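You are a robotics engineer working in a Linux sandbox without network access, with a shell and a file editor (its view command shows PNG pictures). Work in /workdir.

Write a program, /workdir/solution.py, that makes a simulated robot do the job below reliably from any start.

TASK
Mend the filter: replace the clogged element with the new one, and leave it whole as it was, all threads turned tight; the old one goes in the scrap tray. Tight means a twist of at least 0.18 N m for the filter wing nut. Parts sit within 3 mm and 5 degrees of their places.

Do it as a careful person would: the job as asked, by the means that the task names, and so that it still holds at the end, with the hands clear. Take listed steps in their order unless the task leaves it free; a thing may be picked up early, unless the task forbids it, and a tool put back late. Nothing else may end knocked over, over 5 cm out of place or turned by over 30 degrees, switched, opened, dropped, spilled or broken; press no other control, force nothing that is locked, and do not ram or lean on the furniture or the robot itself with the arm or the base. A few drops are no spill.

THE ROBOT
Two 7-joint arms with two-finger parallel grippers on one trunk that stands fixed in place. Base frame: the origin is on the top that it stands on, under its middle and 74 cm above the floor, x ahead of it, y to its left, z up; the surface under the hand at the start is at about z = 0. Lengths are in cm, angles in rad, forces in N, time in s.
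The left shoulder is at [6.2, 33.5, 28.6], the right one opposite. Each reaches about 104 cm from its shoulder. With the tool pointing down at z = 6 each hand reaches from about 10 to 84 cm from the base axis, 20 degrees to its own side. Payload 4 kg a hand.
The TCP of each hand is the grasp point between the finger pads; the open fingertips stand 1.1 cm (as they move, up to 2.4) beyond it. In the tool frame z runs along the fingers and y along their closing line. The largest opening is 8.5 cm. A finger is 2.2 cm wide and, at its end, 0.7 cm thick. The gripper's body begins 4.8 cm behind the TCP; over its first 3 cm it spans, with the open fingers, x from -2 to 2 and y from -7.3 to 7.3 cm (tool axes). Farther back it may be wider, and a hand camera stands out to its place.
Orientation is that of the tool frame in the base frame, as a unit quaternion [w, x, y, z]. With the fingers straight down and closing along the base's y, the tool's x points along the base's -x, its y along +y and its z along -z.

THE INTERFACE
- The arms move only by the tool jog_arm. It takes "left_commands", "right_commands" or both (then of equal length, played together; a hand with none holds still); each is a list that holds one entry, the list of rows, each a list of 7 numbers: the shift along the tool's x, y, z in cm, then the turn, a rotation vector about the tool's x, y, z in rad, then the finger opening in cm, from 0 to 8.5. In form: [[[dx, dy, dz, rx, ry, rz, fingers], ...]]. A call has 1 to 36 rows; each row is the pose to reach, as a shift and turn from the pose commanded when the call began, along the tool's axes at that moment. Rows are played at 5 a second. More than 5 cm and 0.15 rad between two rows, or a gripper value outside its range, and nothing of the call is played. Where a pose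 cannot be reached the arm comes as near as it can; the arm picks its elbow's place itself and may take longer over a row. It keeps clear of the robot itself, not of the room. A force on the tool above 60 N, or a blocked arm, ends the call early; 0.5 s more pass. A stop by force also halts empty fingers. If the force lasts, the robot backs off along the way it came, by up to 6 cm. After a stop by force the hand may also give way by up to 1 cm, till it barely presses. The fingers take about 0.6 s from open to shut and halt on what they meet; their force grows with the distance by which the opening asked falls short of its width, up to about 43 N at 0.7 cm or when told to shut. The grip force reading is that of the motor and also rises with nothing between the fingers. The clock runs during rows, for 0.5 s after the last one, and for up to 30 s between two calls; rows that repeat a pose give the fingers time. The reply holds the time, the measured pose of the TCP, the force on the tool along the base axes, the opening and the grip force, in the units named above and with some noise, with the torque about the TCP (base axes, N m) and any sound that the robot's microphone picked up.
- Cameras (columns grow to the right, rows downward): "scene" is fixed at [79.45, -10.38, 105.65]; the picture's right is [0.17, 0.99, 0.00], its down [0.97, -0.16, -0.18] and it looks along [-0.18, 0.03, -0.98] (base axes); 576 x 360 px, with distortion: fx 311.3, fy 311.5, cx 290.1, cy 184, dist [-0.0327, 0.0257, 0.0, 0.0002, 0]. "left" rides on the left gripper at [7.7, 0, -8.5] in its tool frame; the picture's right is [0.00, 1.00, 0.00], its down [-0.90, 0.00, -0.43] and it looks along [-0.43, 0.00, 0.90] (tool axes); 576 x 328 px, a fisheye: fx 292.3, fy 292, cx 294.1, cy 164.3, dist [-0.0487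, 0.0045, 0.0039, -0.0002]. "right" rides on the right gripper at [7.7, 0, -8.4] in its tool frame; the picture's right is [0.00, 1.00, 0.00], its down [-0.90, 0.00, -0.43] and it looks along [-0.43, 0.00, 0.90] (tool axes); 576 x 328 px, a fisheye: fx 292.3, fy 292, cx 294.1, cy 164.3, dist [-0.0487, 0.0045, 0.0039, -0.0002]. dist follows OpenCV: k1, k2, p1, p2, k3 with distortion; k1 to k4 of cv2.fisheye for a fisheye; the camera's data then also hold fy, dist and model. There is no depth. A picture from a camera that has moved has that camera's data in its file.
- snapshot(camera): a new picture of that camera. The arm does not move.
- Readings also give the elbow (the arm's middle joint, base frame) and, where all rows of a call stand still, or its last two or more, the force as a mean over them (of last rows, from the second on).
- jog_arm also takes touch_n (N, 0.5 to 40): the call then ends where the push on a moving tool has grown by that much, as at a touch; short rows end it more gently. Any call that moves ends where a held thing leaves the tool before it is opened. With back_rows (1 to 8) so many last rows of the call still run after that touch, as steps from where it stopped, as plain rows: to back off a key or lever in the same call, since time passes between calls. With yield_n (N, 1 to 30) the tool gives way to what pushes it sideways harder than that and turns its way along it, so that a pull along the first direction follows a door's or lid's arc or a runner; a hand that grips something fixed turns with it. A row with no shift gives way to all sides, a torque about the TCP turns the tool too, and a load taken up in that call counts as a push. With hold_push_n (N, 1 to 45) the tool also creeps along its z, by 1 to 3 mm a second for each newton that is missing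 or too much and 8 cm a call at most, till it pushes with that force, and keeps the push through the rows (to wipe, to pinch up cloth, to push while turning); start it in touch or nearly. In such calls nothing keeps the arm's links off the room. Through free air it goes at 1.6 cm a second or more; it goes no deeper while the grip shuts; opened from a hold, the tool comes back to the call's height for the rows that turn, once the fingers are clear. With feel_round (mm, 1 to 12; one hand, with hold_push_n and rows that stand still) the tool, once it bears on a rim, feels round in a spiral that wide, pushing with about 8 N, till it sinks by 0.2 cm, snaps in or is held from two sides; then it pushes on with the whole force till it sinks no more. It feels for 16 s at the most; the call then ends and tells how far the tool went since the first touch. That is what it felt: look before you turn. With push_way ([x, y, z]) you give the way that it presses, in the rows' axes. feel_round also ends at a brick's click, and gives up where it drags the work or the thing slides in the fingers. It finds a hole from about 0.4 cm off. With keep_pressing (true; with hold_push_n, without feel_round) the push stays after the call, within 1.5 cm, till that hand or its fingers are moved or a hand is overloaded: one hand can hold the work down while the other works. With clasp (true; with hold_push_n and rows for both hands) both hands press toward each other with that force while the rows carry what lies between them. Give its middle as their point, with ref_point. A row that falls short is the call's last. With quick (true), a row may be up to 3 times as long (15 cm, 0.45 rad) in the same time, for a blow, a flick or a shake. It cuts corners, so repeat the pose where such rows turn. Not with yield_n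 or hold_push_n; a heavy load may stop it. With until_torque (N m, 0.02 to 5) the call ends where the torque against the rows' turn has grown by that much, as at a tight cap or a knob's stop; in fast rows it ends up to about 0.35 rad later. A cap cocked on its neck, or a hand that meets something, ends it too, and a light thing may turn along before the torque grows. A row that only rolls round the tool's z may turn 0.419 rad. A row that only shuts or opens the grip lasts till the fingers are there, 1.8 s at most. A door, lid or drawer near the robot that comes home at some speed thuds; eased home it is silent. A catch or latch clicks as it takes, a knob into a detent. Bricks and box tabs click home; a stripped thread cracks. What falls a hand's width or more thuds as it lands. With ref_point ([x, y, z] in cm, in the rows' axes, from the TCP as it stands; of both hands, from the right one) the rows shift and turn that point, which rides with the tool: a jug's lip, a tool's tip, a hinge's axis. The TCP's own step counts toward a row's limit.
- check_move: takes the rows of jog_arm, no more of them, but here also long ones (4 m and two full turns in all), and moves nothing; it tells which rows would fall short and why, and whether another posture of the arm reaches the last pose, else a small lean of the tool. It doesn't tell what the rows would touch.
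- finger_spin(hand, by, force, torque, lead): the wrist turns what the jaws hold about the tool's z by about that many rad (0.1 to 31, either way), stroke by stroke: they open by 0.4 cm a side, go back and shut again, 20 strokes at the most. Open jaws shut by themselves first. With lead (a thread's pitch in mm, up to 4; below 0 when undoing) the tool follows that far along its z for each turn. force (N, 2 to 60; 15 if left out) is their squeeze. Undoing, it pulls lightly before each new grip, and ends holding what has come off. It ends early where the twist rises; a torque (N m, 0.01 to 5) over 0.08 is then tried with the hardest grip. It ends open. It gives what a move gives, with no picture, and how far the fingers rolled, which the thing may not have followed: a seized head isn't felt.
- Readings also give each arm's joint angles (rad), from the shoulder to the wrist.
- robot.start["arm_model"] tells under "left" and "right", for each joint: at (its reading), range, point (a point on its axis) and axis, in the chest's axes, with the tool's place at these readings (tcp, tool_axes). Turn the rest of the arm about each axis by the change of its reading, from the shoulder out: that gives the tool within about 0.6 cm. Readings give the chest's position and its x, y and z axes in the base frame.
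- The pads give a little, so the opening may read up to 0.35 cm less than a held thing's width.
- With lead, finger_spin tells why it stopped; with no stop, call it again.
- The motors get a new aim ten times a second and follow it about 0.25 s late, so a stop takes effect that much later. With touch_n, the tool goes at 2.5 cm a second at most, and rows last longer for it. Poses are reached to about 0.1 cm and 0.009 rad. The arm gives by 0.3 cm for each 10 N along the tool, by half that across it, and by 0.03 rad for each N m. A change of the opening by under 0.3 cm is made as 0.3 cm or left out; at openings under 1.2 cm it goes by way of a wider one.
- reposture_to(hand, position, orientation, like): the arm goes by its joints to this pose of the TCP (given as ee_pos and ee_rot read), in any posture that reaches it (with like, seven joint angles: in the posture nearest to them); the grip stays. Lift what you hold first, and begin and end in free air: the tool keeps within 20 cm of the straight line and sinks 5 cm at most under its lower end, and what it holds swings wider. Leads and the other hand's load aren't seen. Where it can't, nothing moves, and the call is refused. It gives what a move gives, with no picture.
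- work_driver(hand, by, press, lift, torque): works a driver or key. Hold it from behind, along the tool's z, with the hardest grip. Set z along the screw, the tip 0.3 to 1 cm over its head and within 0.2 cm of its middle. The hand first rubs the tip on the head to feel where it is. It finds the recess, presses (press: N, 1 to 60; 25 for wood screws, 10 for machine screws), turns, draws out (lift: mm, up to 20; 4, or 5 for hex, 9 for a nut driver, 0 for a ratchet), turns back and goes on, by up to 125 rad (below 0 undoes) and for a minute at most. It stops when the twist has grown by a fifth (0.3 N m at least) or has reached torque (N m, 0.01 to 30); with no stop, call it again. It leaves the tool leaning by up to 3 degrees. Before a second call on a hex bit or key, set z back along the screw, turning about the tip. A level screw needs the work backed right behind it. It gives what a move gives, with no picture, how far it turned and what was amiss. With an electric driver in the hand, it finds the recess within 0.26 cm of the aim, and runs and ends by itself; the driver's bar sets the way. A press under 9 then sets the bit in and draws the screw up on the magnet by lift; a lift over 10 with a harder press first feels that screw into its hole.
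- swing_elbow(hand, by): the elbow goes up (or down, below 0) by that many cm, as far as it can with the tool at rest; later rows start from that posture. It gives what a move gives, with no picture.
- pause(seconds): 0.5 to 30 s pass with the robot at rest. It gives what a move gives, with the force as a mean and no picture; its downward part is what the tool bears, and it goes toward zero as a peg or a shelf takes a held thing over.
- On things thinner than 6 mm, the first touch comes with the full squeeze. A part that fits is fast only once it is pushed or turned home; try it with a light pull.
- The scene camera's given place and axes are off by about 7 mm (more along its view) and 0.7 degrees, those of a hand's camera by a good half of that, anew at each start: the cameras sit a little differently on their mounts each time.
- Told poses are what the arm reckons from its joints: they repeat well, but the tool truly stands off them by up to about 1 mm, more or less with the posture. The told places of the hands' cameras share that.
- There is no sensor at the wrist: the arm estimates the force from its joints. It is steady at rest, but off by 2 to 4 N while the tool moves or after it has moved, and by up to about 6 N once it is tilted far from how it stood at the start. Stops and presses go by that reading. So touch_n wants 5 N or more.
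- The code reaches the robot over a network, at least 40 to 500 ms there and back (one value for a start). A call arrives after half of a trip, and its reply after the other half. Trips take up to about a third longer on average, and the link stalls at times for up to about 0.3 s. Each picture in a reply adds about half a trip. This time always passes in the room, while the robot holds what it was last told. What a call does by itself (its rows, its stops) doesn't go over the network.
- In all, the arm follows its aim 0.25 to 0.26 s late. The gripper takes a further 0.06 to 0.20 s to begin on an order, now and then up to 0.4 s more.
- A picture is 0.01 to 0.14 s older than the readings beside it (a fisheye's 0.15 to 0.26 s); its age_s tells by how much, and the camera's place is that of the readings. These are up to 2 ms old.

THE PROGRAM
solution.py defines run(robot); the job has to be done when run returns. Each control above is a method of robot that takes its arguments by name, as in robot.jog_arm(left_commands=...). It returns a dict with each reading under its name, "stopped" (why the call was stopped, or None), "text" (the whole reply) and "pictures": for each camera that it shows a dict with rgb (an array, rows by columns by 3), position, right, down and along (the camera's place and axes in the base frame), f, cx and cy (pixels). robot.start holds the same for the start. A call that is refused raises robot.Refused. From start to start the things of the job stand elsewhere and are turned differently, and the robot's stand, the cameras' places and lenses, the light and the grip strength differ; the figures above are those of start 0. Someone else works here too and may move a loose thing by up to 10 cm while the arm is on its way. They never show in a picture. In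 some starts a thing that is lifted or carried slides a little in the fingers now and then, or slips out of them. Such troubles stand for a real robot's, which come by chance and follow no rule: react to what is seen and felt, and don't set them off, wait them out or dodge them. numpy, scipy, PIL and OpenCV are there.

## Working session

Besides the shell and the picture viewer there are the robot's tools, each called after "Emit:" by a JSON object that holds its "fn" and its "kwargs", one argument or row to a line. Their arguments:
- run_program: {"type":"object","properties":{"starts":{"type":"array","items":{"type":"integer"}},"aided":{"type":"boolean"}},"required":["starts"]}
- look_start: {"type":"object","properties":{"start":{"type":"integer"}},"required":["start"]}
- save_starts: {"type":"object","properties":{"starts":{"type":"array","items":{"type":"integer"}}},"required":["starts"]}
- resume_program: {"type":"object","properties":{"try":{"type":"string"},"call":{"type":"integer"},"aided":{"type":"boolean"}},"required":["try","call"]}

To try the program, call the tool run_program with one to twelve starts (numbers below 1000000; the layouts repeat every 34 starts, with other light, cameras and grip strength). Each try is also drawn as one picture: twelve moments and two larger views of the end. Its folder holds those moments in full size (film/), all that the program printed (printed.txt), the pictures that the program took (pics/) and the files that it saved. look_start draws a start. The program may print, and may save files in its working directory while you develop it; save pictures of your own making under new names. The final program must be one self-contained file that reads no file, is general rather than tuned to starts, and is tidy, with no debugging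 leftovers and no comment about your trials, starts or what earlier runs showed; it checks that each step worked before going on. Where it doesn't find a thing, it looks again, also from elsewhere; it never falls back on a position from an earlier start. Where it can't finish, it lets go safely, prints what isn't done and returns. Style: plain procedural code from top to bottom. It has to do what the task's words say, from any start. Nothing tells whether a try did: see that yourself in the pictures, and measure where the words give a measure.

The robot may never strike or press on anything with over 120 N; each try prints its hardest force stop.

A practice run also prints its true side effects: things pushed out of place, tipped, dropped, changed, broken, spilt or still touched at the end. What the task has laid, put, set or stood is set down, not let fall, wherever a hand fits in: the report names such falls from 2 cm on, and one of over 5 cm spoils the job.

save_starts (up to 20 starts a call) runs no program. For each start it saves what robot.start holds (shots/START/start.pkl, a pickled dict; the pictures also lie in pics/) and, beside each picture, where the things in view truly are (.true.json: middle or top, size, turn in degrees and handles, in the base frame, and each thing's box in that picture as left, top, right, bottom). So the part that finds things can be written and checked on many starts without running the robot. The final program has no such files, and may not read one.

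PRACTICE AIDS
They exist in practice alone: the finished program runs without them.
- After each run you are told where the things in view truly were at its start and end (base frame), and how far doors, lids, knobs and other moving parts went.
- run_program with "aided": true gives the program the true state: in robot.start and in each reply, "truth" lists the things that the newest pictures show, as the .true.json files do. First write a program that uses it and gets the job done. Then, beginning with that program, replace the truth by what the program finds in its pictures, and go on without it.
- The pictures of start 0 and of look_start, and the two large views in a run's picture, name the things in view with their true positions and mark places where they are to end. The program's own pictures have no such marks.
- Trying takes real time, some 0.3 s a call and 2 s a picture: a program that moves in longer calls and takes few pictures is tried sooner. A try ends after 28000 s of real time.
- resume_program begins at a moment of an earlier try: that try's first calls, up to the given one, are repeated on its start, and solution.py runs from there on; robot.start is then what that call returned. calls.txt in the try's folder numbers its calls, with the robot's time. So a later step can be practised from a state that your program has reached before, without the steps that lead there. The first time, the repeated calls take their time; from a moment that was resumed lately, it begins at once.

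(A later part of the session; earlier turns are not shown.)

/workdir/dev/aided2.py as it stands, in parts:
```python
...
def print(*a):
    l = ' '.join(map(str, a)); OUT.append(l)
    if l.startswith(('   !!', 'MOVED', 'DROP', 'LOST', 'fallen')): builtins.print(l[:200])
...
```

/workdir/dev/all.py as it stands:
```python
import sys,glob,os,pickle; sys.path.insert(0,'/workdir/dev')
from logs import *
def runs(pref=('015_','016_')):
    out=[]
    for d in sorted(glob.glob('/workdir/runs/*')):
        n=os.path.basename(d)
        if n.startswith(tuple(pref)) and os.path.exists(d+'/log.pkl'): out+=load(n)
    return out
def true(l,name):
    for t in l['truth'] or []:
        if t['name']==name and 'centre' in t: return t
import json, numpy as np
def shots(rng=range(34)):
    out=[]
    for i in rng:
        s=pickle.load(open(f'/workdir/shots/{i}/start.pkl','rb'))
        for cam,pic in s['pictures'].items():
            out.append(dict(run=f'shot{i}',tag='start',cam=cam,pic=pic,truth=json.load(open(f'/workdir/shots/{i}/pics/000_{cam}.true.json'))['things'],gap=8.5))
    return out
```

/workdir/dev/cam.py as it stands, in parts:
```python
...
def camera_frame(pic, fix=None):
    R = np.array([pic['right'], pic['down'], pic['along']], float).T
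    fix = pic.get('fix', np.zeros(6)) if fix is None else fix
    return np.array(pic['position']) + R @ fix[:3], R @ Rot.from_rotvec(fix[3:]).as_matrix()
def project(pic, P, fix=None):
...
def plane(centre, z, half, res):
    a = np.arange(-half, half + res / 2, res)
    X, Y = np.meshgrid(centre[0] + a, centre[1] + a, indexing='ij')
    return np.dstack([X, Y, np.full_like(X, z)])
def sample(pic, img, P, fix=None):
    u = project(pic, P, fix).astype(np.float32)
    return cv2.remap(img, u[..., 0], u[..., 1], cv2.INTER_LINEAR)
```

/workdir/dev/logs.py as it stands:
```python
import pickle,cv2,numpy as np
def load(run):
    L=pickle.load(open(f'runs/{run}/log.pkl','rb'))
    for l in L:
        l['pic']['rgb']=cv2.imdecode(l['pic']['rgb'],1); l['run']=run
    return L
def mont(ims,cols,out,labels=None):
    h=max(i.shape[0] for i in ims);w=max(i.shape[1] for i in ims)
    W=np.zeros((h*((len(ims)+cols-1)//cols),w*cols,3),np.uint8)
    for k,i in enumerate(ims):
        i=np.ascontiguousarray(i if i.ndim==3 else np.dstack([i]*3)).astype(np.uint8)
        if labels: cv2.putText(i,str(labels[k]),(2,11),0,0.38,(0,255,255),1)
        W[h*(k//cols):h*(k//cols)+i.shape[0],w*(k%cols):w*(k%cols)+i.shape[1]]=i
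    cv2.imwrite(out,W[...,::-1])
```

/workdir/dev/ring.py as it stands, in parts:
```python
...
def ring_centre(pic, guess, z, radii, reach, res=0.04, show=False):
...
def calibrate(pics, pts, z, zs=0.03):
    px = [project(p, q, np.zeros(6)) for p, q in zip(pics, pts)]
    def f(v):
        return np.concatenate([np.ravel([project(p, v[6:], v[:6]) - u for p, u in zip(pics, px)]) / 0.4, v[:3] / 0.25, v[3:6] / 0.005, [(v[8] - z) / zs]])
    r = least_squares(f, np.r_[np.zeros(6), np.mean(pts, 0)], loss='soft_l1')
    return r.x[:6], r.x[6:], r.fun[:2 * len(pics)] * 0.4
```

```bash
cd /workdir; cat > dev/find.py <<'E'
from ring import *
def lathe(*profile, arc=np.linspace(0, 2 * np.pi, 20, endpoint=False)):
    return np.array([[r * np.cos(a), r * np.sin(a), z] for r, z in profile for a in arc])
WING = np.array([[x, y, z] for x, z in [(0.8, 0.4), (1.5, 0.65), (2.3, 1.2), (2.3, 2.3), (1.6, 2.35), (0.8, 1.3)] for y in (-0.25, 0.25)])
COIL = [lathe((1, 0), (1.25, 0), (1, 1.8), (1.25, 1.8), arc=[a, a + np.pi / 5]) for a in np.arange(10) * np.pi / 5]
def element(pleats, cap):
    return [(cap, lathe((2.68, 0), (2.68, 0.3))), (pleats, lathe((2.55, 0.3), (2.55, 5.9))), (cap, lathe((2.68, 5.9), (2.68, 6.2))), ('dark', lathe((0.76, 6.3)))]
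PARTS = {
    'nut': dict(radius=2.3, side=0.85, height=2.3, name='filter wing nut', shape=[('brass', lathe((0.85, 0), (0.85, 1.3))), ('brass', WING), ('brass', WING * [-1, 1, 1])]),
    'canister': dict(radius=3.75, side=3.75, height=10, name='filter canister', shape=[('orange', lathe((3.75, 0), (3.75, 7.8), (1.5, 9.2))), ('steel', lathe((1.48, 9.3), (1.48, 10)))]),
    'spring': dict(radius=1.25, side=1.25, height=1.8, name='filter spring', shape=[('steel', c) for c in COIL]),
    'new': dict(radius=2.68, side=2.68, height=6.2, name='new element', shape=element('brass', 'steel')),
    'old': dict(radius=2.68, side=2.68, height=6.2, name='clogged element', shape=element('dark', 'dark'))}
def ramp(v, a, b): return np.clip((v - a) / (b - a), 0, 1)
def colours(pic):
    R, G, B = (cv2.GaussianBlur(pic['rgb'].astype(np.float32), (0, 0), 0.6) + 4).transpose(2, 0, 1)
    g, b = G / R, B / R
    tan = (abs(g - 0.85) < 0.09) & (abs(b - 0.63) < 0.12) & (R > 90) & (R < 250)
    g, b = g * 0.85 / np.median(g[tan]), b * 0.62 / np.median(b[tan])
    hue = (g - b) / np.maximum(1 - b, 0.05)
    green = ramp(g, 1.02, 1.09); warm = ramp(g, 0.78, 0.68)
    light = np.percentile(R[(abs(g - 0.85) < 0.15) & (b > 0.5)], 85)
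    return dict(green=green, steel=ramp(b, 0.67, 0.77) * (1 - green) * ramp(R, 257, 250), brass=ramp(b, 0.52, 0.42) * ramp(hue, 0.33, 0.42),
                orange=warm * ramp(hue, 0.14, 0.2) * ramp(hue, 0.45, 0.38), red=warm * ramp(hue, 0.24, 0.17), dark=ramp(np.maximum(R, G) / light, 0.45, 0.25),
                wood=ramp(b, 0.42, 0.5) * np.maximum(ramp(b, 0.77, 0.7), ramp(R, 250, 257)) * ramp(hue + ramp(R, 250, 257), 0.3, 0.4) * ramp(R / light, 0.3, 0.45))
def floor_at(xy): return np.full(np.shape(xy)[:-1], 1.5)
def middle(part, xy, lying, floor=None):
    P = PARTS[part]; z = (floor_at(xy) if floor is None else floor) + (P['side'] if lying else P['height'] / 2)
    return np.concatenate([xy, np.asarray(z)[..., None]], -1)
def match(pic, part, xy, lying, headings, slack):
    P = PARTS[part]; size = np.hypot(2 * P['radius'], P['height']); res = size / 40
    mid = middle(part, xy, lying); eye = camera_frame(pic)[0]
    names = sorted({c for c, _ in P['shape']})
    n = int(min(60, 27 * np.linalg.norm(mid - eye) / abs(eye[2] - mid[2]) + 3))
    grid = plane(mid, mid[2], (n + slack) * res, res)
    seen = np.dstack([sample(pic, pic['colours'][c], grid) for c in names])
    best = None
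    for heading in headings:
        R = Rot.from_euler('ZYZ', [heading, lying * np.pi / 2, lying * np.pi / 2]).as_matrix()
        pieces = [(c, (pts - [0, 0, P['height'] / 2]) @ R.T + mid - eye) for c, pts in P['shape']]
        T = np.zeros((2 * n + 1, 2 * n + 1, 3), np.uint8)
        for c, v in sorted(pieces, key=lambda p: -np.linalg.norm(p[1].mean(0))):
            u = (eye + v * (mid[2] - eye[2]) / v[:, 2:] - mid)[:, 1::-1] / res + n
            cv2.fillConvexPoly(T, cv2.convexHull(np.int32(np.round(u * 16))), [255 * (c == k) for k in names], cv2.LINE_8, 4)
        T = T[..., :len(names)].astype(np.float32) / 255; body = T.sum(2)
        rim = cv2.dilate(body, cv2.getStructuringElement(cv2.MORPH_ELLIPSE, (11, 11))) - body
        K = (T - rim[..., None] * T.sum((0, 1)) / rim.sum()) / body.sum()
        s = cv2.matchTemplate(seen, K, cv2.TM_CCORR); i, j = np.unravel_index(s.argmax(), s.shape)
        if best is None or s[i, j] > best['score']: best = dict(xy=grid[i + n, j + n, :2], lying=lying, heading=heading, score=float(s[i, j]))
    return best
def spot(pic, part, around, reach):
    P = PARTS[part]; res = P['radius'] / 5
    grid = plane(around, 0, reach + 3 * P['radius'], res)[..., :2]
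    m = sum(sample(pic, pic['colours'][c], middle(part, grid, False)) for c in {c for c, _ in P['shape']} if c != 'dark' or part == 'old')
    m = cv2.GaussianBlur(m, (0, 0), 3.5) - cv2.GaussianBlur(m, (0, 0), 8)
    m[np.linalg.norm(grid - around, axis=2) > reach] = -1
    found = []
    for _ in range(6):
        i = np.unravel_index(m.argmax(), m.shape)
        if m[i] < 0.02: break
        m[np.linalg.norm(grid - grid[i], axis=2) < 1.2 * P['radius']] = -1
        for lying in (False, True):
            turns = np.arange(0, 2 * np.pi if lying else np.pi if part == 'nut' else 0.1, np.pi / 8)
            f = match(pic, part, grid[i], lying, turns, 16)
            for step in (0.13, 0.04):
                f = match(pic, part, f['xy'], lying, f['heading'] + step * np.array([0, -1, 1, -2, 2][:len(turns)]), 5)
            found.append(f)
    return sorted(found, key=lambda f: -f['score'])
E
cat > /tmp/t.py <<'E'
import sys,time; sys.path.insert(0,'dev')
from all import *
from find import *
np.set_printoptions(precision=2,suppress=True,linewidth=200)
L=runs()
for run in sorted({l['run'] for l in L}):
    C=[l for l in L if l['run']==run and l['tag']=='calib']; c=true(C[0],'filter canister')['centre']
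    fix,P,res=calibrate([l['pic'] for l in C],[ring_centre(l['pic'],c,16.8,(0.85,0.43),0.9)[0] for l in C],16.8)
    for l in L:
        if l['run']==run and l['cam']=='left': l['pic']['fix']=fix
pickle.dump(L,open('/tmp/L.pkl','wb'))
for part in ('nut','spring','canister','new'):
  for tag in ('over ','near ','fallen '):
    for l in L:
        if l['tag']!=tag+part: continue
        t=true(l,PARTS[part]['name']); l['pic']['colours']=colours(l['pic']); t0=time.time()
        F=spot(l['pic'],part,np.array(l['tcp'][:2]),13)
        good=[f for f in F if np.linalg.norm(f['xy']-t['centre'][:2])<1.5]; bad=[f for f in F if np.linalg.norm(f['xy']-t['centre'][:2])>=1.5]
        up=max([f['score'] for f in good if not f['lying']]+[0]); ly=max([f['score'] for f in good if f['lying']]+[0])
        g=good[0] if good else None
        print(l['run'],l['tag'],l['cam'],'up %.2f ly %.2f bad %.2f'%(up,ly,bad[0]['score'] if bad else 0),g and (g['xy']-t['centre'][:2]), g and part=='nut' and round((np.degrees(g['heading'])-t['yaw']+90)%180-90),'%.2fs'%(time.time()-t0),'' if F and F[0] is g and g['lying']==(t['tilt']>45) else '<<<<')
        del l['pic']['colours']
E
python /tmp/t.py
```

```text
015_start0 over nut left up 0.60 ly 0.44 bad 0.61 [-0.06  0.05] -3 0.14s <<<<
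015_start12 over nut left up 0.38 ly 0.27 bad 0.53 [ 0.09 -0.4 ] -3 0.14s <<<<
016_start19 over nut left up 0.86 ly 0.48 bad 0.54 [-0.03 -0.06] -1 0.13s 
016_start2 over nut left up 0.27 ly 0.19 bad 0.53 [-0.61  0.8 ] 2 0.05s <<<<
016_start20 over nut left up 0.42 ly 0.29 bad 0.55 [ 0.38 -0.75] -3 0.14s <<<<
016_start22 over nut left up 0.50 ly 0.40 bad 0.61 [-0.12 -0.07] -1 0.11s <<<<
016_start26 over nut left up 0.85 ly 0.49 bad 0.45 [-0.01  0.02] -2 0.13s 
016_start27 over nut left up 0.64 ly 0.41 bad 0.56 [ 0.32 -0.43] 2 0.13s 
016_start30 over nut left up 0.24 ly 0.17 bad 0.46 [ 0.37 -0.3 ] -3 0.09s <<<<
016_start32 over nut left up 0.85 ly 0.48 bad 0.57 [ 0.1  -0.04] 1 0.14s 
016_start6 over nut left up 0.86 ly 0.48 bad 0.52 [0.17 0.1 ] -2 0.13s 
016_start8 over nut left up 0.50 ly 0.34 bad 0.52 [ 0.24 -0.62] 0 0.14s <<<<
015_start0 near nut left up 0.87 ly 0.53 bad 0.63 [-0.07  0.04] -3 0.16s 
015_start12 near nut left up 0.55 ly 0.43 bad 0.26 [ 0.01 -0.19] 0 0.16s 
016_start19 near nut left up 0.80 ly 0.53 bad 0.61 [ 0.14 -0.16] 0 0.16s 
016_start19 near nut left up 0.91 ly 0.49 bad 0.28 [ 0.04 -0.08] 0 0.16s 
016_start2 near nut left up 0.83 ly 0.52 bad 0.55 [0.1  0.12] -3 0.15s 
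016_start20 near nut left up 0.48 ly 0.34 bad 0.40 [ 0.   -0.05] -1 0.15s 
016_start22 near nut left up 0.89 ly 0.52 bad 0.63 [ 0.11 -0.03] 2 0.16s 
016_start26 near nut left up 0.70 ly 0.48 bad 0.18 [ 0.03 -0.12] -2 0.13s 
016_start27 near nut left up 0.59 ly 0.42 bad 0.47 [ 0.4  -0.47] 2 0.17s 
016_start30 near nut left up 0.50 ly 0.39 bad 0.43 [ 0.12 -0.15] 0 0.14s 
016_start32 near nut left up 0.84 ly 0.43 bad 0.32 [0.04 0.01] -1 0.16s 
016_start6 near nut left up 0.73 ly 0.47 bad 0.22 [0.15 0.17] -2 0.16s 
016_start8 near nut left up 0.49 ly 0.34 bad 0.17 [-0.12 -0.44] -5 0.14s 
016_start19 fallen nut left up 0.86 ly 0.48 bad 0.54 [ 0.14 -0.09] -1 0.13s 
016_start20 fallen nut left up 0.55 ly 0.77 bad 0.54 [ 0.04 -0.09] 89 0.14s 
016_start27 fallen nut left up 0.64 ly 0.43 bad 0.48 [ 0.28 -0.44] 1 0.15s 
015_start0 over spring left up 0.63 ly 0.42 bad 0.59 [-0.16  0.2 ] False 0.13s 
015_start12 over spring left up 0.00 ly 0.00 bad 0.51 None None 0.12s <<<<
016_start19 over spring left up 0.00 ly 0.00 bad 0.61 None None 0.12s <<<<
016_start2 over spring left up 0.25 ly 0.30 bad 0.48 [0.04 0.06] False 0.12s <<<<
016_start20 over spring left up 0.00 ly 0.00 bad 0.56 None None 0.12s <<<<
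016_start22 over spring left up 0.65 ly 0.45 bad 0.58 [ 0.05 -0.03] False 0.12s 
016_start26 over spring left up 0.58 ly 0.41 bad 0.50 [-0.07  0.02] False 0.12s 
016_start27 over spring left up 0.00 ly 0.00 bad 0.45 None None 0.12s <<<<
016_start3 over spring left up 0.00 ly 0.00 bad 0.44 None None 0.12s <<<<
016_start30 over spring left up 0.00 ly 0.00 bad 0.48 None None 0.12s <<<<
016_start32 over spring left up 0.00 ly 0.00 bad 0.54 None None 0.11s <<<<
016_start6 over spring left up 0.00 ly 0.00 bad 0.47 None None 0.12s <<<<
016_start8 over spring left up 0.00 ly 0.00 bad 0.64 None None 0.11s <<<<
015_start0 near spring left up 0.61 ly 0.58 bad 0.66 [-0.11  0.05] False 0.14s <<<<
015_start12 near spring left up 0.00 ly 0.00 bad 0.42 None None 0.13s <<<<
016_start19 near spring left up 0.00 ly 0.00 bad 0.57 None None 0.13s <<<<
016_start2 near spring left up 0.61 ly 0.59 bad 0.64 [0.07 0.14] False 0.13s <<<<
016_start20 near spring left up 0.64 ly 0.53 bad 0.55 [-0.05  0.13] False 0.14s 
016_start22 near spring left up 0.56 ly 0.53 bad 0.65 [ 0.09 -0.06] False 0.14s <<<<
016_start26 near spring left up 0.57 ly 0.54 bad 0.65 [-0.11 -0.01] False 0.14s <<<<
016_start27 near spring left up 0.56 ly 0.50 bad 0.47 [-0.07  0.04] False 0.13s 
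016_start3 near spring left up 0.63 ly 0.57 bad 0.44 [-0.14  0.01] False 0.13s 
016_start30 near spring left up 0.48 ly 0.42 bad 0.41 [-0.06  0.24] False 0.13s 
016_start32 near spring left up 0.59 ly 0.58 bad 0.50 [-0.13  0.02] False 0.12s 
016_start6 near spring left up 0.00 ly 0.00 bad 0.64 None None 0.14s <<<<
016_start8 near spring left up 0.00 ly 0.00 bad 0.66 None None 0.13s <<<<
015_start0 over canister left up 0.84 ly 0.56 bad 0.42 [0.08 0.13] False 0.18s 
015_start12 over canister left up 0.56 ly 0.40 bad 0.29 [-0.02 -0.03] False 0.18s 
016_start19 over canister left up 0.83 ly 0.56 bad 0.15 [0.14 0.  ] False 0.18s 
016_start2 over canister left up 0.44 ly 0.34 bad 0.34 [0.15 0.04] False 0.18s 
016_start20 over canister left up 0.53 ly 0.43 bad 0.44 [-0.03 -0.04] False 0.18s 
016_start22 over canister left up 0.80 ly 0.53 bad 0.38 [-0.03  0.03] False 0.18s 
016_start26 over canister left up 0.69 ly 0.48 bad 0.39 [ 0.08 -0.02] False 0.18s 
016_start27 over canister left up 0.71 ly 0.45 bad 0.25 [ 0.08 -0.11] False 0.18s 
016_start3 over canister left up 0.75 ly 0.50 bad 0.32 [-0.01  0.05] False 0.18s 
016_start30 over canister left up 0.40 ly 0.31 bad 0.27 [0.07 0.17] False 0.19s 
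016_start32 over canister left up 0.74 ly 0.61 bad 0.30 [ 0.05 -0.13] False 0.19s 
016_start6 over canister left up 0.57 ly 0.36 bad 0.44 [0.14 0.14] False 0.18s 
016_start8 over canister left up 0.68 ly 0.46 bad 0.25 [-0.05  0.06] False 0.17s 
015_start0 near canister left up 0.69 ly 0.59 bad 0.62 [-0.15  0.17] False 0.20s 
015_start12 near canister left up 0.60 ly 0.51 bad 0.51 [-0.01  0.09] False 0.19s 
016_start19 near canister left up 0.75 ly 0.61 bad 0.20 [ 0.08 -0.1 ] False 0.19s 
016_start2 near canister left up 0.34 ly 0.37 bad 0.20 [-1.15  0.57] False 0.19s <<<<
016_start20 near canister left up 0.50 ly 0.50 bad 0.52 [-0.12 -0.14] False 0.20s <<<<
016_start22 near canister left up 0.68 ly 0.62 bad 0.40 [0.01 0.12] False 0.20s 
016_start26 near canister left up 0.72 ly 0.54 bad 0.54 [-0.09  0.06] False 0.21s 
016_start27 near canister left up 0.73 ly 0.59 bad 0.35 [ 0.08 -0.14] False 0.18s 
016_start3 near canister left up 0.82 ly 0.62 bad 0.26 [-0.06  0.03] False 0.19s 
016_start30 near canister left up 0.45 ly 0.43 bad 0.43 [-0.02  0.24] False 0.19s 
016_start32 near canister left up 0.82 ly 0.59 bad 0.39 [-0.05  0.01] False 0.20s 
016_start6 near canister left up 0.63 ly 0.48 bad 0.48 [0.03 0.35] False 0.21s 
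016_start8 near canister left up 0.49 ly 0.54 bad 0.44 [-1.11 -0.61] False 0.19s <<<<
016_start3 fallen canister left up 0.74 ly 0.51 bad 0.25 [ 0.03 -0.19] False 0.18s 
015_start0 over new right up 0.77 ly 0.08 bad 0.32 [0.42 0.05] False 0.25s 
015_start0 over new left up 0.88 ly 0.00 bad 0.40 [-0.09  0.22] False 0.26s 
015_start12 over new right up 0.80 ly 0.00 bad 0.30 [0.06 0.65] False 0.26s 
015_start12 over new left up 0.54 ly 0.12 bad 0.33 [-0.11  0.15] False 0.27s 
016_start19 over new left up 0.85 ly 0.08 bad 0.34 [ 0.04 -0.04] False 0.26s 
016_start19 over new left up 0.91 ly 0.08 bad 0.28 [ 0.05 -0.06] False 0.26s 
016_start2 over new right up 0.89 ly 0.10 bad 0.36 [0.1  0.07] False 0.26s 
016_start2 over new left up 0.00 ly 0.00 bad 0.38 None None 0.26s <<<<
016_start20 over new left up 0.56 ly 0.00 bad 0.34 [ 0.01 -0.08] False 0.26s 
016_start22 over new right up 0.89 ly 0.00 bad 0.32 [0.06 0.68] False 0.25s 
016_start22 over new left up 0.76 ly 0.00 bad 0.40 [0.11 0.04] False 0.25s 
016_start26 over new right up 0.88 ly 0.09 bad 0.33 [0.43 0.32] False 0.26s 
016_start26 over new left up 0.81 ly 0.00 bad 0.40 [-0.01  0.19] False 0.25s 
016_start27 over new left up 0.70 ly 0.00 bad 0.31 [ 0.11 -0.23] False 0.26s 
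016_start3 over new right up 0.89 ly 0.07 bad 0.15 [-0.1   0.24] False 0.25s 
016_start3 over new left up 0.81 ly 0.00 bad 0.32 [-0.1  -0.08] False 0.26s 
016_start30 over new right up 0.91 ly 0.09 bad 0.34 [ 0.1  -0.28] False 0.26s 
016_start30 over new left up 0.64 ly 0.00 bad 0.34 [0.18 0.14] False 0.27s 
016_start32 over new left up 0.72 ly 0.09 bad 0.33 [0.1  0.03] False 0.26s 
016_start6 over new right up 0.92 ly 0.08 bad 0.27 [ 0.38 -0.04] False 0.25s 
016_start6 over new left up 0.73 ly 0.00 bad 0.43 [0.02 0.17] False 0.25s 
016_start8 over new left up 0.00 ly 0.00 bad 0.36 None None 0.25s <<<<
015_start0 near new right up 0.67 ly 0.00 bad 0.29 [ 0.18 -0.05] False 0.28s 
015_start0 near new left up 0.61 ly 0.17 bad 0.39 [-0.21  0.11] False 0.32s 
015_start12 near new right up 0.50 ly 0.00 bad 0.20 [0.03 0.64] False 0.28s 
015_start12 near new left up 0.82 ly 0.00 bad 0.32 [-0.19  0.11] False 0.33s 
016_start19 near new left up 0.76 ly 0.00 bad 0.31 [ 0.07 -0.  ] False 0.29s 
016_start19 near new left up 0.85 ly 0.11 bad 0.22 [-0.03 -0.07] False 0.27s 
016_start2 near new right up 0.80 ly 0.11 bad 0.31 [-0.03 -0.01] False 0.29s 
016_start2 near new left up 0.43 ly 0.18 bad 0.26 [0.01 0.19] False 0.29s 
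016_start20 near new left up 0.68 ly 0.00 bad 0.30 [ 0.09 -0.05] False 0.29s 
016_start22 near new right up 0.82 ly 0.11 bad 0.28 [0.05 0.76] False 0.28s 
016_start22 near new left up 0.67 ly 0.17 bad 0.30 [0.12 0.11] False 0.29s 
016_start26 near new right up 0.78 ly 0.00 bad 0.30 [0.13 0.04] False 0.29s 
016_start26 near new left up 0.71 ly 0.14 bad 0.29 [-0.14  0.09] False 0.29s 
016_start27 near new left up 0.80 ly 0.00 bad 0.29 [-0.01 -0.15] False 0.30s 
016_start3 near new right up 0.84 ly 0.00 bad 0.29 [-0.17  0.19] False 0.29s 
016_start3 near new left up 0.68 ly 0.13 bad 0.29 [-0.18 -0.04] False 0.31s 
016_start30 near new right up 0.74 ly 0.00 bad 0.28 [ 0.01 -0.44] False 0.29s 
016_start30 near new left up 0.60 ly 0.00 bad 0.25 [0.04 0.2 ] False 0.32s 
016_start32 near new left up 0.39 ly 0.14 bad 0.25 [-0.02  0.1 ] False 0.31s 
016_start6 near new right up 0.87 ly 0.10 bad 0.27 [ 0.29 -0.12] False 0.29s 
016_start6 near new left up 0.73 ly 0.12 bad 0.25 [-0.11  0.16] False 0.31s 
016_start8 near new left up 0.64 ly 0.00 bad 0.30 [-0.29  1.26] False 0.31s 
016_start8 near new left up 0.45 ly 0.15 bad 0.34 [-0.17  0.04] False 0.32s 
```

```bash
cd /workdir; cat > dev/find.py <<'E'
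from ring import *
def lathe(*profile, arc=np.linspace(0, 2 * np.pi, 20, endpoint=False)):
    return np.array([[r * np.cos(a), r * np.sin(a), z] for r, z in profile for a in arc])
WING = np.array([[x, y, z] for x, z in [(0.8, 0.4), (1.5, 0.65), (2.3, 1.2), (2.3, 2.3), (1.6, 2.35), (0.8, 1.3)] for y in (-0.25, 0.25)])
COIL = [lathe((1, 0), (1.25, 0), (1, 1.8), (1.25, 1.8), arc=[a, a + np.pi / 6]) for a in np.arange(12) * np.pi / 6]
def element(pleats, cap):
    return [(cap, 1, lathe((2.68, 0), (2.68, 0.3))), (pleats, 2, lathe((2.55, 0.3), (2.55, 5.9))), (cap, 1, lathe((2.68, 5.9), (2.68, 6.2))), ('dark', 3, lathe((0.76, 6.3)))]
PARTS = {
    'nut': dict(radius=2.3, side=0.85, height=2.3, name='filter wing nut', shape=[('brass', 1, lathe((0.85, 0), (0.85, 1.3))), ('brass', 2, lathe((0.85, 1.3))), ('brass', 3, lathe((0.43, 1.32))), ('brass', 1, WING), ('brass', 1, WING * [-1, 1, 1])]),
    'canister': dict(radius=3.75, side=3.75, height=10, name='filter canister', shape=[('orange', 1, lathe((3.75, 0), (3.75, 7.6))), ('orange', 2, lathe((3.7, 7.7), (1.5, 9.2))), ('steel', 1, lathe((1.48, 9.6), (1.48, 10))), ('steel', 3, lathe((0.44, 10.1)))]),
    'spring': dict(radius=1.25, side=1.25, height=1.8, name='filter spring', shape=[('steel', 1, c) for c in COIL]),
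    'new': dict(radius=2.68, side=2.68, height=6.2, name='new element', shape=element('brass', 'steel')),
    'old': dict(radius=2.68, side=2.68, height=6.2, name='clogged element', shape=element('dark', 'dark'))}
def ramp(v, a, b): return np.clip((v - a) / (b - a), 0, 1)
def hand_balls(gap):
    side = [(gap / 2 + 0.5, 1, 1.3), (gap / 2 + 0.6, -0.5, 1.3), (gap / 2 + 1, -2, 1.5), (gap / 2 + 1.8, -3.6, 1.7), (5.3, -6.5, 2.3)]
    return np.array([(0, s * y, z, r) for y, z, r in side for s in (-1, 1)])
def free_view(l):
    pic = l['pic']; m = np.ones(pic['rgb'].shape[:2], np.float32)
    if l['cam'] == 'scene' or 'rot' not in l: return m
    w, x, y, z = l['rot']; B = hand_balls(l['gap']); P = l['tcp'] + Rot.from_quat([x, y, z, w]).apply(B[:, :3])
    for u, r in zip(project(pic, P), pic['f'] * B[:, 3] / np.linalg.norm(P - camera_frame(pic)[0], axis=1)):
        cv2.circle(m, np.int32(u), int(r), 0, -1)
    return m
def colours(pic, free=1):
    R, G, B = (cv2.GaussianBlur(pic['rgb'].astype(np.float32), (0, 0), 0.6) + 4).transpose(2, 0, 1)
    g, b = G / R, B / R
    tan = (abs(g - 0.85) < 0.09) & (abs(b - 0.63) < 0.12) & (R > 90) & (R < 250)
    g, b = g * 0.85 / np.median(g[tan]), b * 0.62 / np.median(b[tan])
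    hue = (g - b) / np.maximum(1 - b, 0.05)
    green = ramp(g, 1.02, 1.09); warm = ramp(g, 0.78, 0.68)
    light = np.percentile(R[(abs(g - 0.85) < 0.15) & (b > 0.5)], 85)
    glare = ramp(B - cv2.medianBlur(pic['rgb'][..., 2], 101), 40, 70) * ramp(R, 235, 250)
    C = dict(green=green, steel=np.maximum(glare, ramp(b, 0.67, 0.77) * (1 - green) * ramp(R, 257, 250)), brass=np.maximum(0.6 * glare, ramp(b, 0.52, 0.42) * ramp(hue, 0.33, 0.42)),
                orange=np.maximum(0.6 * glare, warm * ramp(hue, 0.14, 0.2) * ramp(hue, 0.45, 0.38)), red=warm * ramp(hue, 0.24, 0.17), dark=ramp(np.maximum(R, G) / light, 0.45, 0.25),
                wood=ramp(b, 0.42, 0.5) * np.maximum(ramp(b, 0.77, 0.7), ramp(R, 250, 257)) * ramp(hue + ramp(R, 250, 257), 0.3, 0.4) * ramp(R / light, 0.3, 0.45))
    return {k: (v * free).astype(np.float32) for k, v in C.items()}
def edges(img, floor):
    img = cv2.GaussianBlur(img, (0, 0), 1.0)
    gx, gy = cv2.Sobel(img, cv2.CV_32F, 0, 1, scale=1 / 8), cv2.Sobel(img, cv2.CV_32F, 1, 0, scale=1 / 8)
    xx, yy, xy = (gx * gx).sum(2), (gy * gy).sum(2), (gx * gy).sum(2)
    return np.dstack([xx - yy, 2 * xy]) / (2 * cv2.GaussianBlur(xx + yy, (0, 0), 3) + floor)[..., None]
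def floor_at(xy): return np.full(np.shape(xy)[:-1], 1.5)
def middle(part, xy, lying, floor=None):
    P = PARTS[part]; z = (floor_at(xy) if floor is None else floor) + (P['side'] if lying else P['height'] / 2)
    return np.concatenate([xy, np.asarray(z)[..., None]], -1)
TINT = [(0, 0, 0), (255, 0, 0), (0, 255, 0), (0, 0, 255)]
def match(pic, part, xy, lying, headings, slack, fine=40):
    P = PARTS[part]; size = np.hypot(2 * P['radius'], P['height']); res = size / fine
    mid = middle(part, xy, lying); eye = camera_frame(pic)[0]
    names = sorted({c for c, _, _ in P['shape']})
    n = int(fine * min(1.5, 0.6 * np.linalg.norm(mid - eye) / abs(eye[2] - mid[2]) + 0.15))
    grid = plane(mid, mid[2], (n + slack) * res, res)
    seen = np.dstack([sample(pic, pic['colours'][c], grid) for c in names])
    lines = edges(np.sqrt(sample(pic, pic['rgb'].astype(np.float32), grid)), 0.04) * sample(pic, pic['free'], grid)[..., None]
    best = None
    for heading in headings:
        R = Rot.from_euler('ZYZ', [heading, lying * np.pi / 2, lying * np.pi / 2]).as_matrix()
        pieces = [(c, t, (pts - [0, 0, P['height'] / 2]) @ R.T + mid - eye) for c, t, pts in P['shape']]
        T = np.zeros((2 * n + 1, 2 * n + 1, 3), np.uint8); S = T.copy()
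        for c, t, v in sorted(pieces, key=lambda p: p[2].mean(0) @ R[:, 2] * -np.sign((mid - eye) @ R[:, 2])):
            u = (eye + v * (mid[2] - eye[2]) / v[:, 2:] - mid)[:, 1::-1] / res + n
            hull = cv2.convexHull(np.int32(np.round(u * 16)))
            cv2.fillConvexPoly(T, hull, TINT[1 + names.index(c)], cv2.LINE_8, 4); cv2.fillConvexPoly(S, hull, TINT[t], cv2.LINE_8, 4)
        T = T[..., :len(names)].astype(np.float32) / 255; body = T.sum(2)
        rim = cv2.dilate(body, cv2.getStructuringElement(cv2.MORPH_ELLIPSE, (fine // 4 + 1,) * 2)) - body
        K = (T - rim[..., None] * T.sum((0, 1)) / rim.sum()) / body.sum(); E = edges(S.astype(np.float32), 1)
        a, b = cv2.matchTemplate(seen, K, cv2.TM_CCORR), cv2.matchTemplate(lines, E / (E ** 2).sum(), cv2.TM_CCORR)
        s = (a + b) / 2
        i, j = np.unravel_index(s.argmax(), s.shape)
        if best is None or s[i, j] > best['score']: best = dict(xy=grid[i + n, j + n, :2], lying=lying, heading=heading, score=float(s[i, j]), a=a[i, j], b=b[i, j], S=S)
    return best
def spot(pic, part, around, reach):
    P = PARTS[part]; res = P['radius'] / 5
    grid = plane(around, 0, reach + 3 * P['radius'], res)[..., :2]
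    m = sum(sample(pic, pic['colours'][c], middle(part, grid, False)) for c in {c for c, _, _ in P['shape']} if c != 'dark' or part == 'old')
    near, far = cv2.GaussianBlur(m, (0, 0), 3.5), cv2.GaussianBlur(m, (0, 0), 8)
    m = (near - far) / (far + 0.15)
    m[np.linalg.norm(grid - around, axis=2) > reach] = -1
    found = []
    for _ in range(10):
        i = np.unravel_index(m.argmax(), m.shape)
        if m[i] < 0.1: break
        m[np.linalg.norm(grid - grid[i], axis=2) < 1.2 * P['radius']] = -1
        for lying in (False, True):
            turns = np.arange(0, 2 * np.pi if lying else np.pi if part == 'nut' else 0.1, np.pi / 8)
            f = match(pic, part, grid[i], lying, turns, 16)
            for step in (0.13, 0.04):
                f = match(pic, part, f['xy'], lying, f['heading'] + step * np.array([0, -1, 1, -2, 2][:len(turns)]), 6, 56)
            found.append(f)
    return sorted(found, key=lambda f: -f['score'])
E
cat > /tmp/t.py <<'E'
import sys,time; sys.path.insert(0,'dev')
from all import *
from find import *
np.set_printoptions(precision=2,suppress=True,linewidth=200)
L=pickle.load(open('/tmp/L.pkl','rb'))
ims=[];lab=[]
for part in ('nut','spring','canister','new'):
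  for tag in ('over ','near ','fallen '):
    rows=[]
    for l in L:
        if l['tag']!=tag+part: continue
        t=true(l,PARTS[part]['name']); l['pic']['free']=free_view(l); l['pic']['colours']=colours(l['pic'],l['pic']['free']); t0=time.time()
        F=spot(l['pic'],part,np.array(l['tcp'][:2]),13)
        good=[f for f in F if np.linalg.norm(f['xy']-t['centre'][:2])<1.5]; bad=[f for f in F if np.linalg.norm(f['xy']-t['centre'][:2])>=1.5]
        z=dict(score=0,a=0,b=0)
        right=max([f for f in good if f['lying']==(t['tilt']>45)]+[z],key=lambda f:f['score']); wrong=max([f for f in good if f['lying']!=(t['tilt']>45)]+[z],key=lambda f:f['score']); b=(bad+[z])[0]
        rows.append([f[k] for f in (right,wrong,b) for k in ('score','a','b')])
        if right['score']<max(wrong['score'],b['score'])+0.08:
            print('  ',l['run'],l['tag'],np.array(rows[-1]),'%.2fs'%(time.time()-t0))
            im=(l['pic']['rgb']*(0.6+0.4*l['pic']['free'][...,None])).astype(np.uint8)
            if bad: cv2.circle(im,np.int32(project(l['pic'],middle(part,b['xy'],False))),14,(0,0,255),1)
            ims.append(im); lab.append(l['run']+l['tag'])
        del l['pic']['colours']
    if rows: print(tag+part,len(rows),'min',np.min(rows,0)[:3],'med',np.median(rows,0),'max',np.max(rows,0)[3:])
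if ims: mont(ims[:12],3,'dev/a.png',lab)
E
python /tmp/t.py
```

```text
   015_start12 over nut [0.39 0.32 0.46 0.21 0.28 0.13 0.35 0.49 0.22] 0.53s
   016_start2 over nut [0.27 0.23 0.32 0.17 0.19 0.14 0.31 0.51 0.12] 0.70s
   016_start20 over nut [0.4  0.38 0.41 0.2  0.28 0.12 0.35 0.53 0.18] 0.26s
   016_start30 over nut [0.26 0.18 0.34 0.13 0.14 0.12 0.31 0.47 0.15] 0.51s
over nut 12 min [0.26 0.18 0.32] med [0.48 0.51 0.44 0.24 0.39 0.13 0.33 0.5  0.16] max [0.33 0.46 0.2  0.39 0.59 0.26]
near nut 13 min [0.46 0.58 0.34] med [0.64 0.73 0.45 0.27 0.46 0.1  0.28 0.38 0.21] max [0.33 0.52 0.18 0.41 0.59 0.37]
fallen nut 3 min [0.53 0.62 0.39] med [0.57 0.75 0.45 0.24 0.38 0.11 0.33 0.4  0.21] max [0.32 0.45 0.18 0.35 0.49 0.26]
   016_start19 over spring [0.46 0.66 0.27 0.27 0.37 0.17 0.45 0.6  0.29] 0.67s
   016_start2 over spring [0.22 0.22 0.23 0.22 0.28 0.17 0.28 0.4  0.16] 0.67s
   016_start6 over spring [0.   0.   0.   0.   0.   0.   0.26 0.36 0.17] 0.66s
   016_start8 over spring [0.4  0.6  0.19 0.29 0.35 0.22 0.44 0.62 0.26] 0.66s
over spring 13 min [0. 0. 0.] med [0.46 0.61 0.27 0.27 0.36 0.17 0.27 0.39 0.18] max [0.3  0.44 0.22 0.45 0.62 0.43]
   015_start0 near spring [0.38 0.61 0.16 0.39 0.59 0.2  0.31 0.35 0.26] 0.79s
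   015_start12 near spring [0.31 0.45 0.16 0.27 0.39 0.16 0.38 0.3  0.46] 0.77s
   016_start19 near spring [0.46 0.71 0.2  0.41 0.57 0.25 0.39 0.47 0.31] 0.73s
   016_start2 near spring [0.41 0.63 0.18 0.41 0.61 0.21 0.43 0.64 0.22] 0.80s
   016_start20 near spring [0.38 0.62 0.15 0.37 0.45 0.28 0.27 0.32 0.21] 0.76s
   016_start22 near spring [0.38 0.57 0.19 0.36 0.52 0.19 0.24 0.2  0.28] 0.76s
   016_start26 near spring [0.37 0.58 0.17 0.37 0.53 0.21 0.39 0.69 0.1 ] 0.80s
   016_start27 near spring [0.39 0.58 0.2  0.36 0.44 0.27 0.33 0.51 0.16] 0.84s
   016_start3 near spring [0.37 0.64 0.11 0.36 0.54 0.18 0.3  0.45 0.15] 0.79s
   016_start30 near spring [0.31 0.47 0.14 0.29 0.4  0.18 0.44 0.64 0.23] 0.87s
   016_start32 near spring [0.38 0.6  0.15 0.39 0.57 0.21 0.34 0.46 0.22] 0.83s
   016_start6 near spring [0.33 0.47 0.18 0.34 0.48 0.2  0.35 0.45 0.25] 0.86s
   016_start8 near spring [0.38 0.54 0.22 0.29 0.42 0.17 0.5  0.57 0.43] 0.93s
near spring 13 min [0.31 0.45 0.11] med [0.38 0.58 0.17 0.36 0.52 0.2  0.35 0.46 0.23] max [0.41 0.61 0.28 0.5  0.69 0.46]
over canister 13 min [0.51 0.54 0.46] med [0.69 0.76 0.53 0.44 0.52 0.34 0.2  0.12 0.27] max [0.46 0.6  0.4  0.45 0.56 0.44]
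   016_start20 near canister [0.51 0.59 0.43 0.33 0.54 0.12 0.46 0.65 0.27] 1.06s
   016_start8 near canister [0.52 0.57 0.47 0.46 0.63 0.29 0.36 0.47 0.25] 0.94s
near canister 13 min [0.42 0.36 0.43] med [0.63 0.73 0.52 0.45 0.59 0.29 0.36 0.43 0.28] max [0.47 0.66 0.35 0.47 0.65 0.35]
fallen canister 1 min [0.7  0.87 0.53] med [0.7  0.87 0.53 0.45 0.57 0.34 0.17 0.1  0.23] max [0.45 0.57 0.34 0.17 0.1  0.23]
over new 22 min [0.66 0.72 0.49] med [0.76 0.88 0.66 0.19 0.07 0.31 0.2  0.27 0.19] max [0.33 0.35 0.38 0.3  0.42 0.4 ]
near new 23 min [0.45 0.34 0.45] med [0.64 0.7  0.56 0.18 0.1  0.25 0.22 0.21 0.22] max [0.24 0.24 0.36 0.27 0.4  0.3 ]
```

View /workdir/dev/a.png

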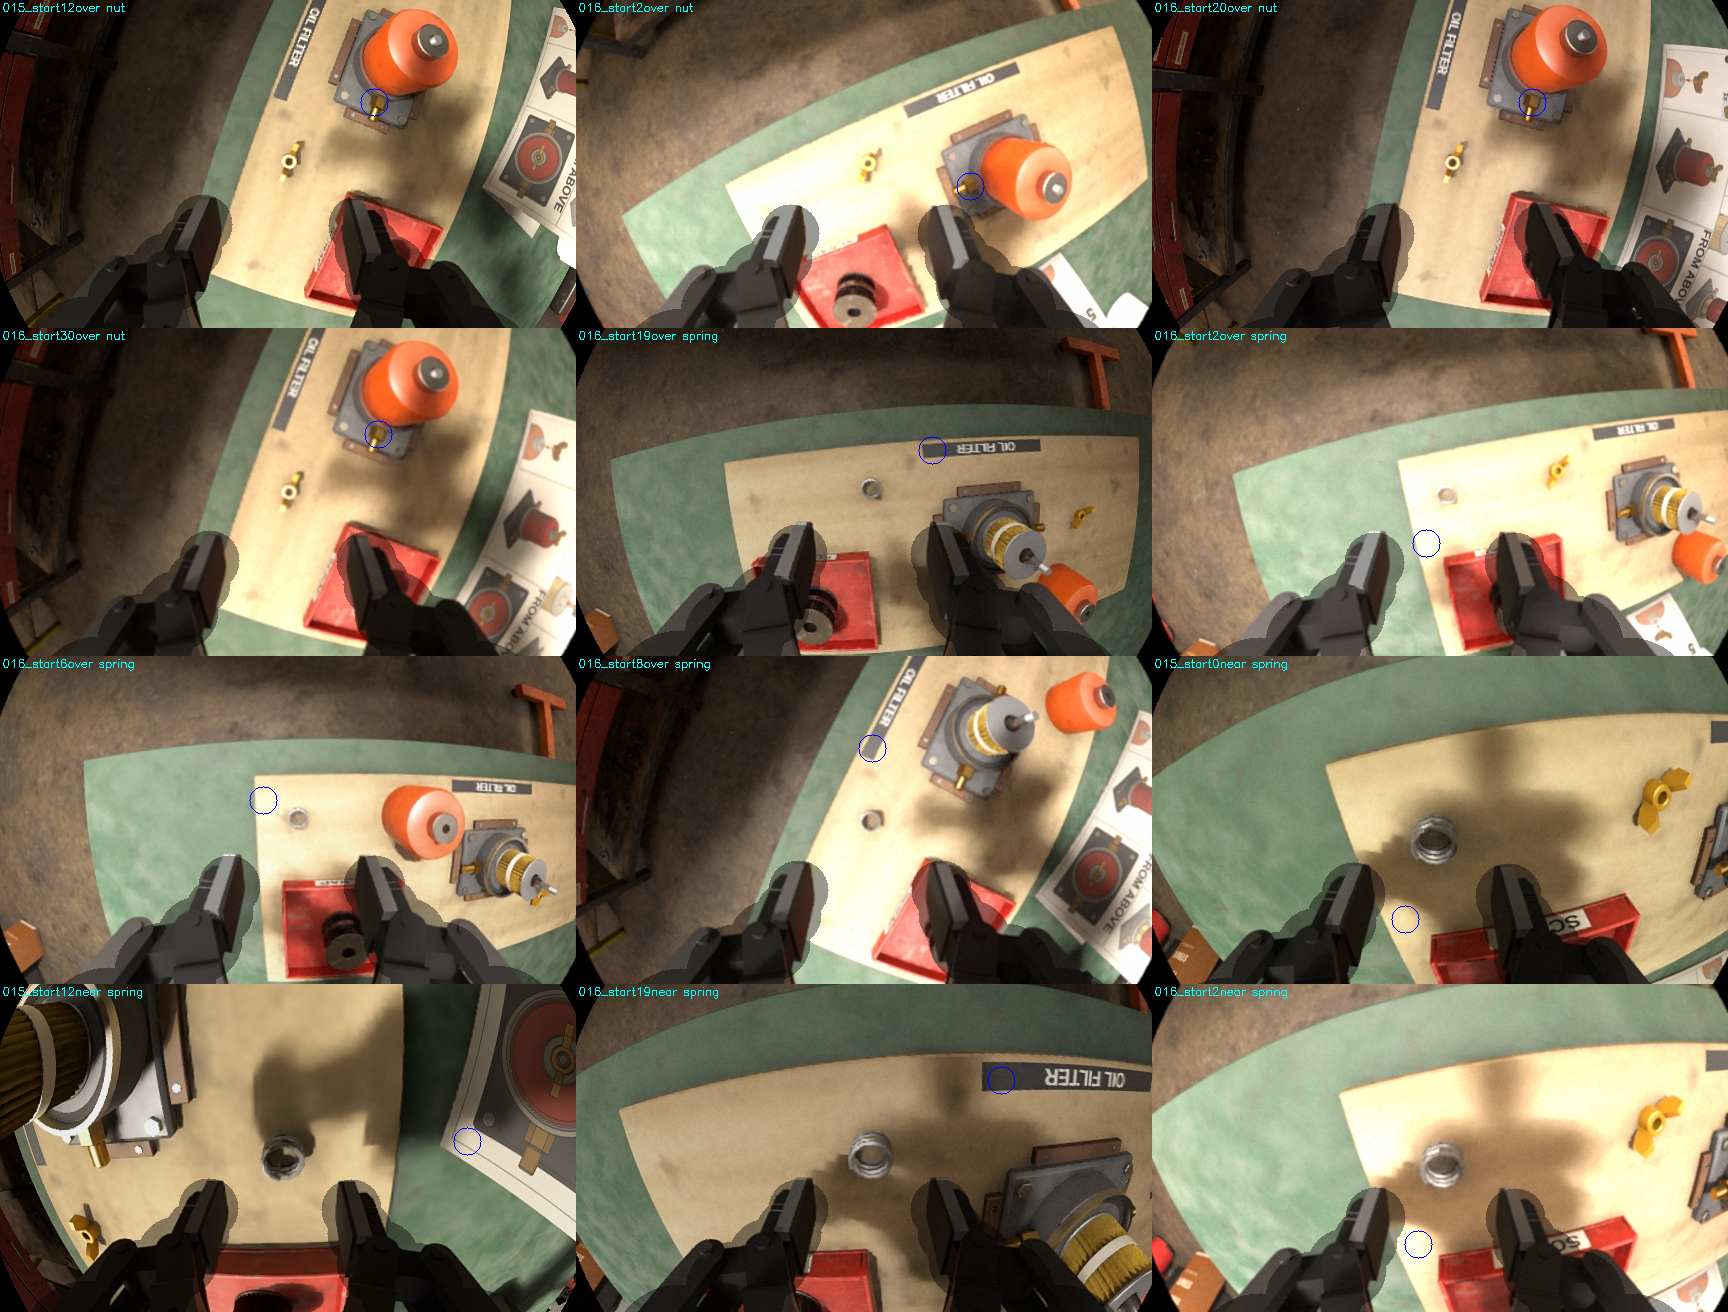

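```bash
cd /workdir; cat > /tmp/v.py <<'E'
import sys; sys.path.insert(0,'dev')
from all import *
from find import *
L=pickle.load(open('/tmp/L.pkl','rb'))
ims=[]
for l in L:
    if l['tag']=='around spring' and len(ims)<10:
        ims.append(cv2.resize(l['pic']['rgb'][170:290,234:354],None,fx=2.6,fy=2.6,interpolation=cv2.INTER_CUBIC))
mont(ims,5,'dev/a.png')
E
python /tmp/v.py
```

```text
(no output)
```

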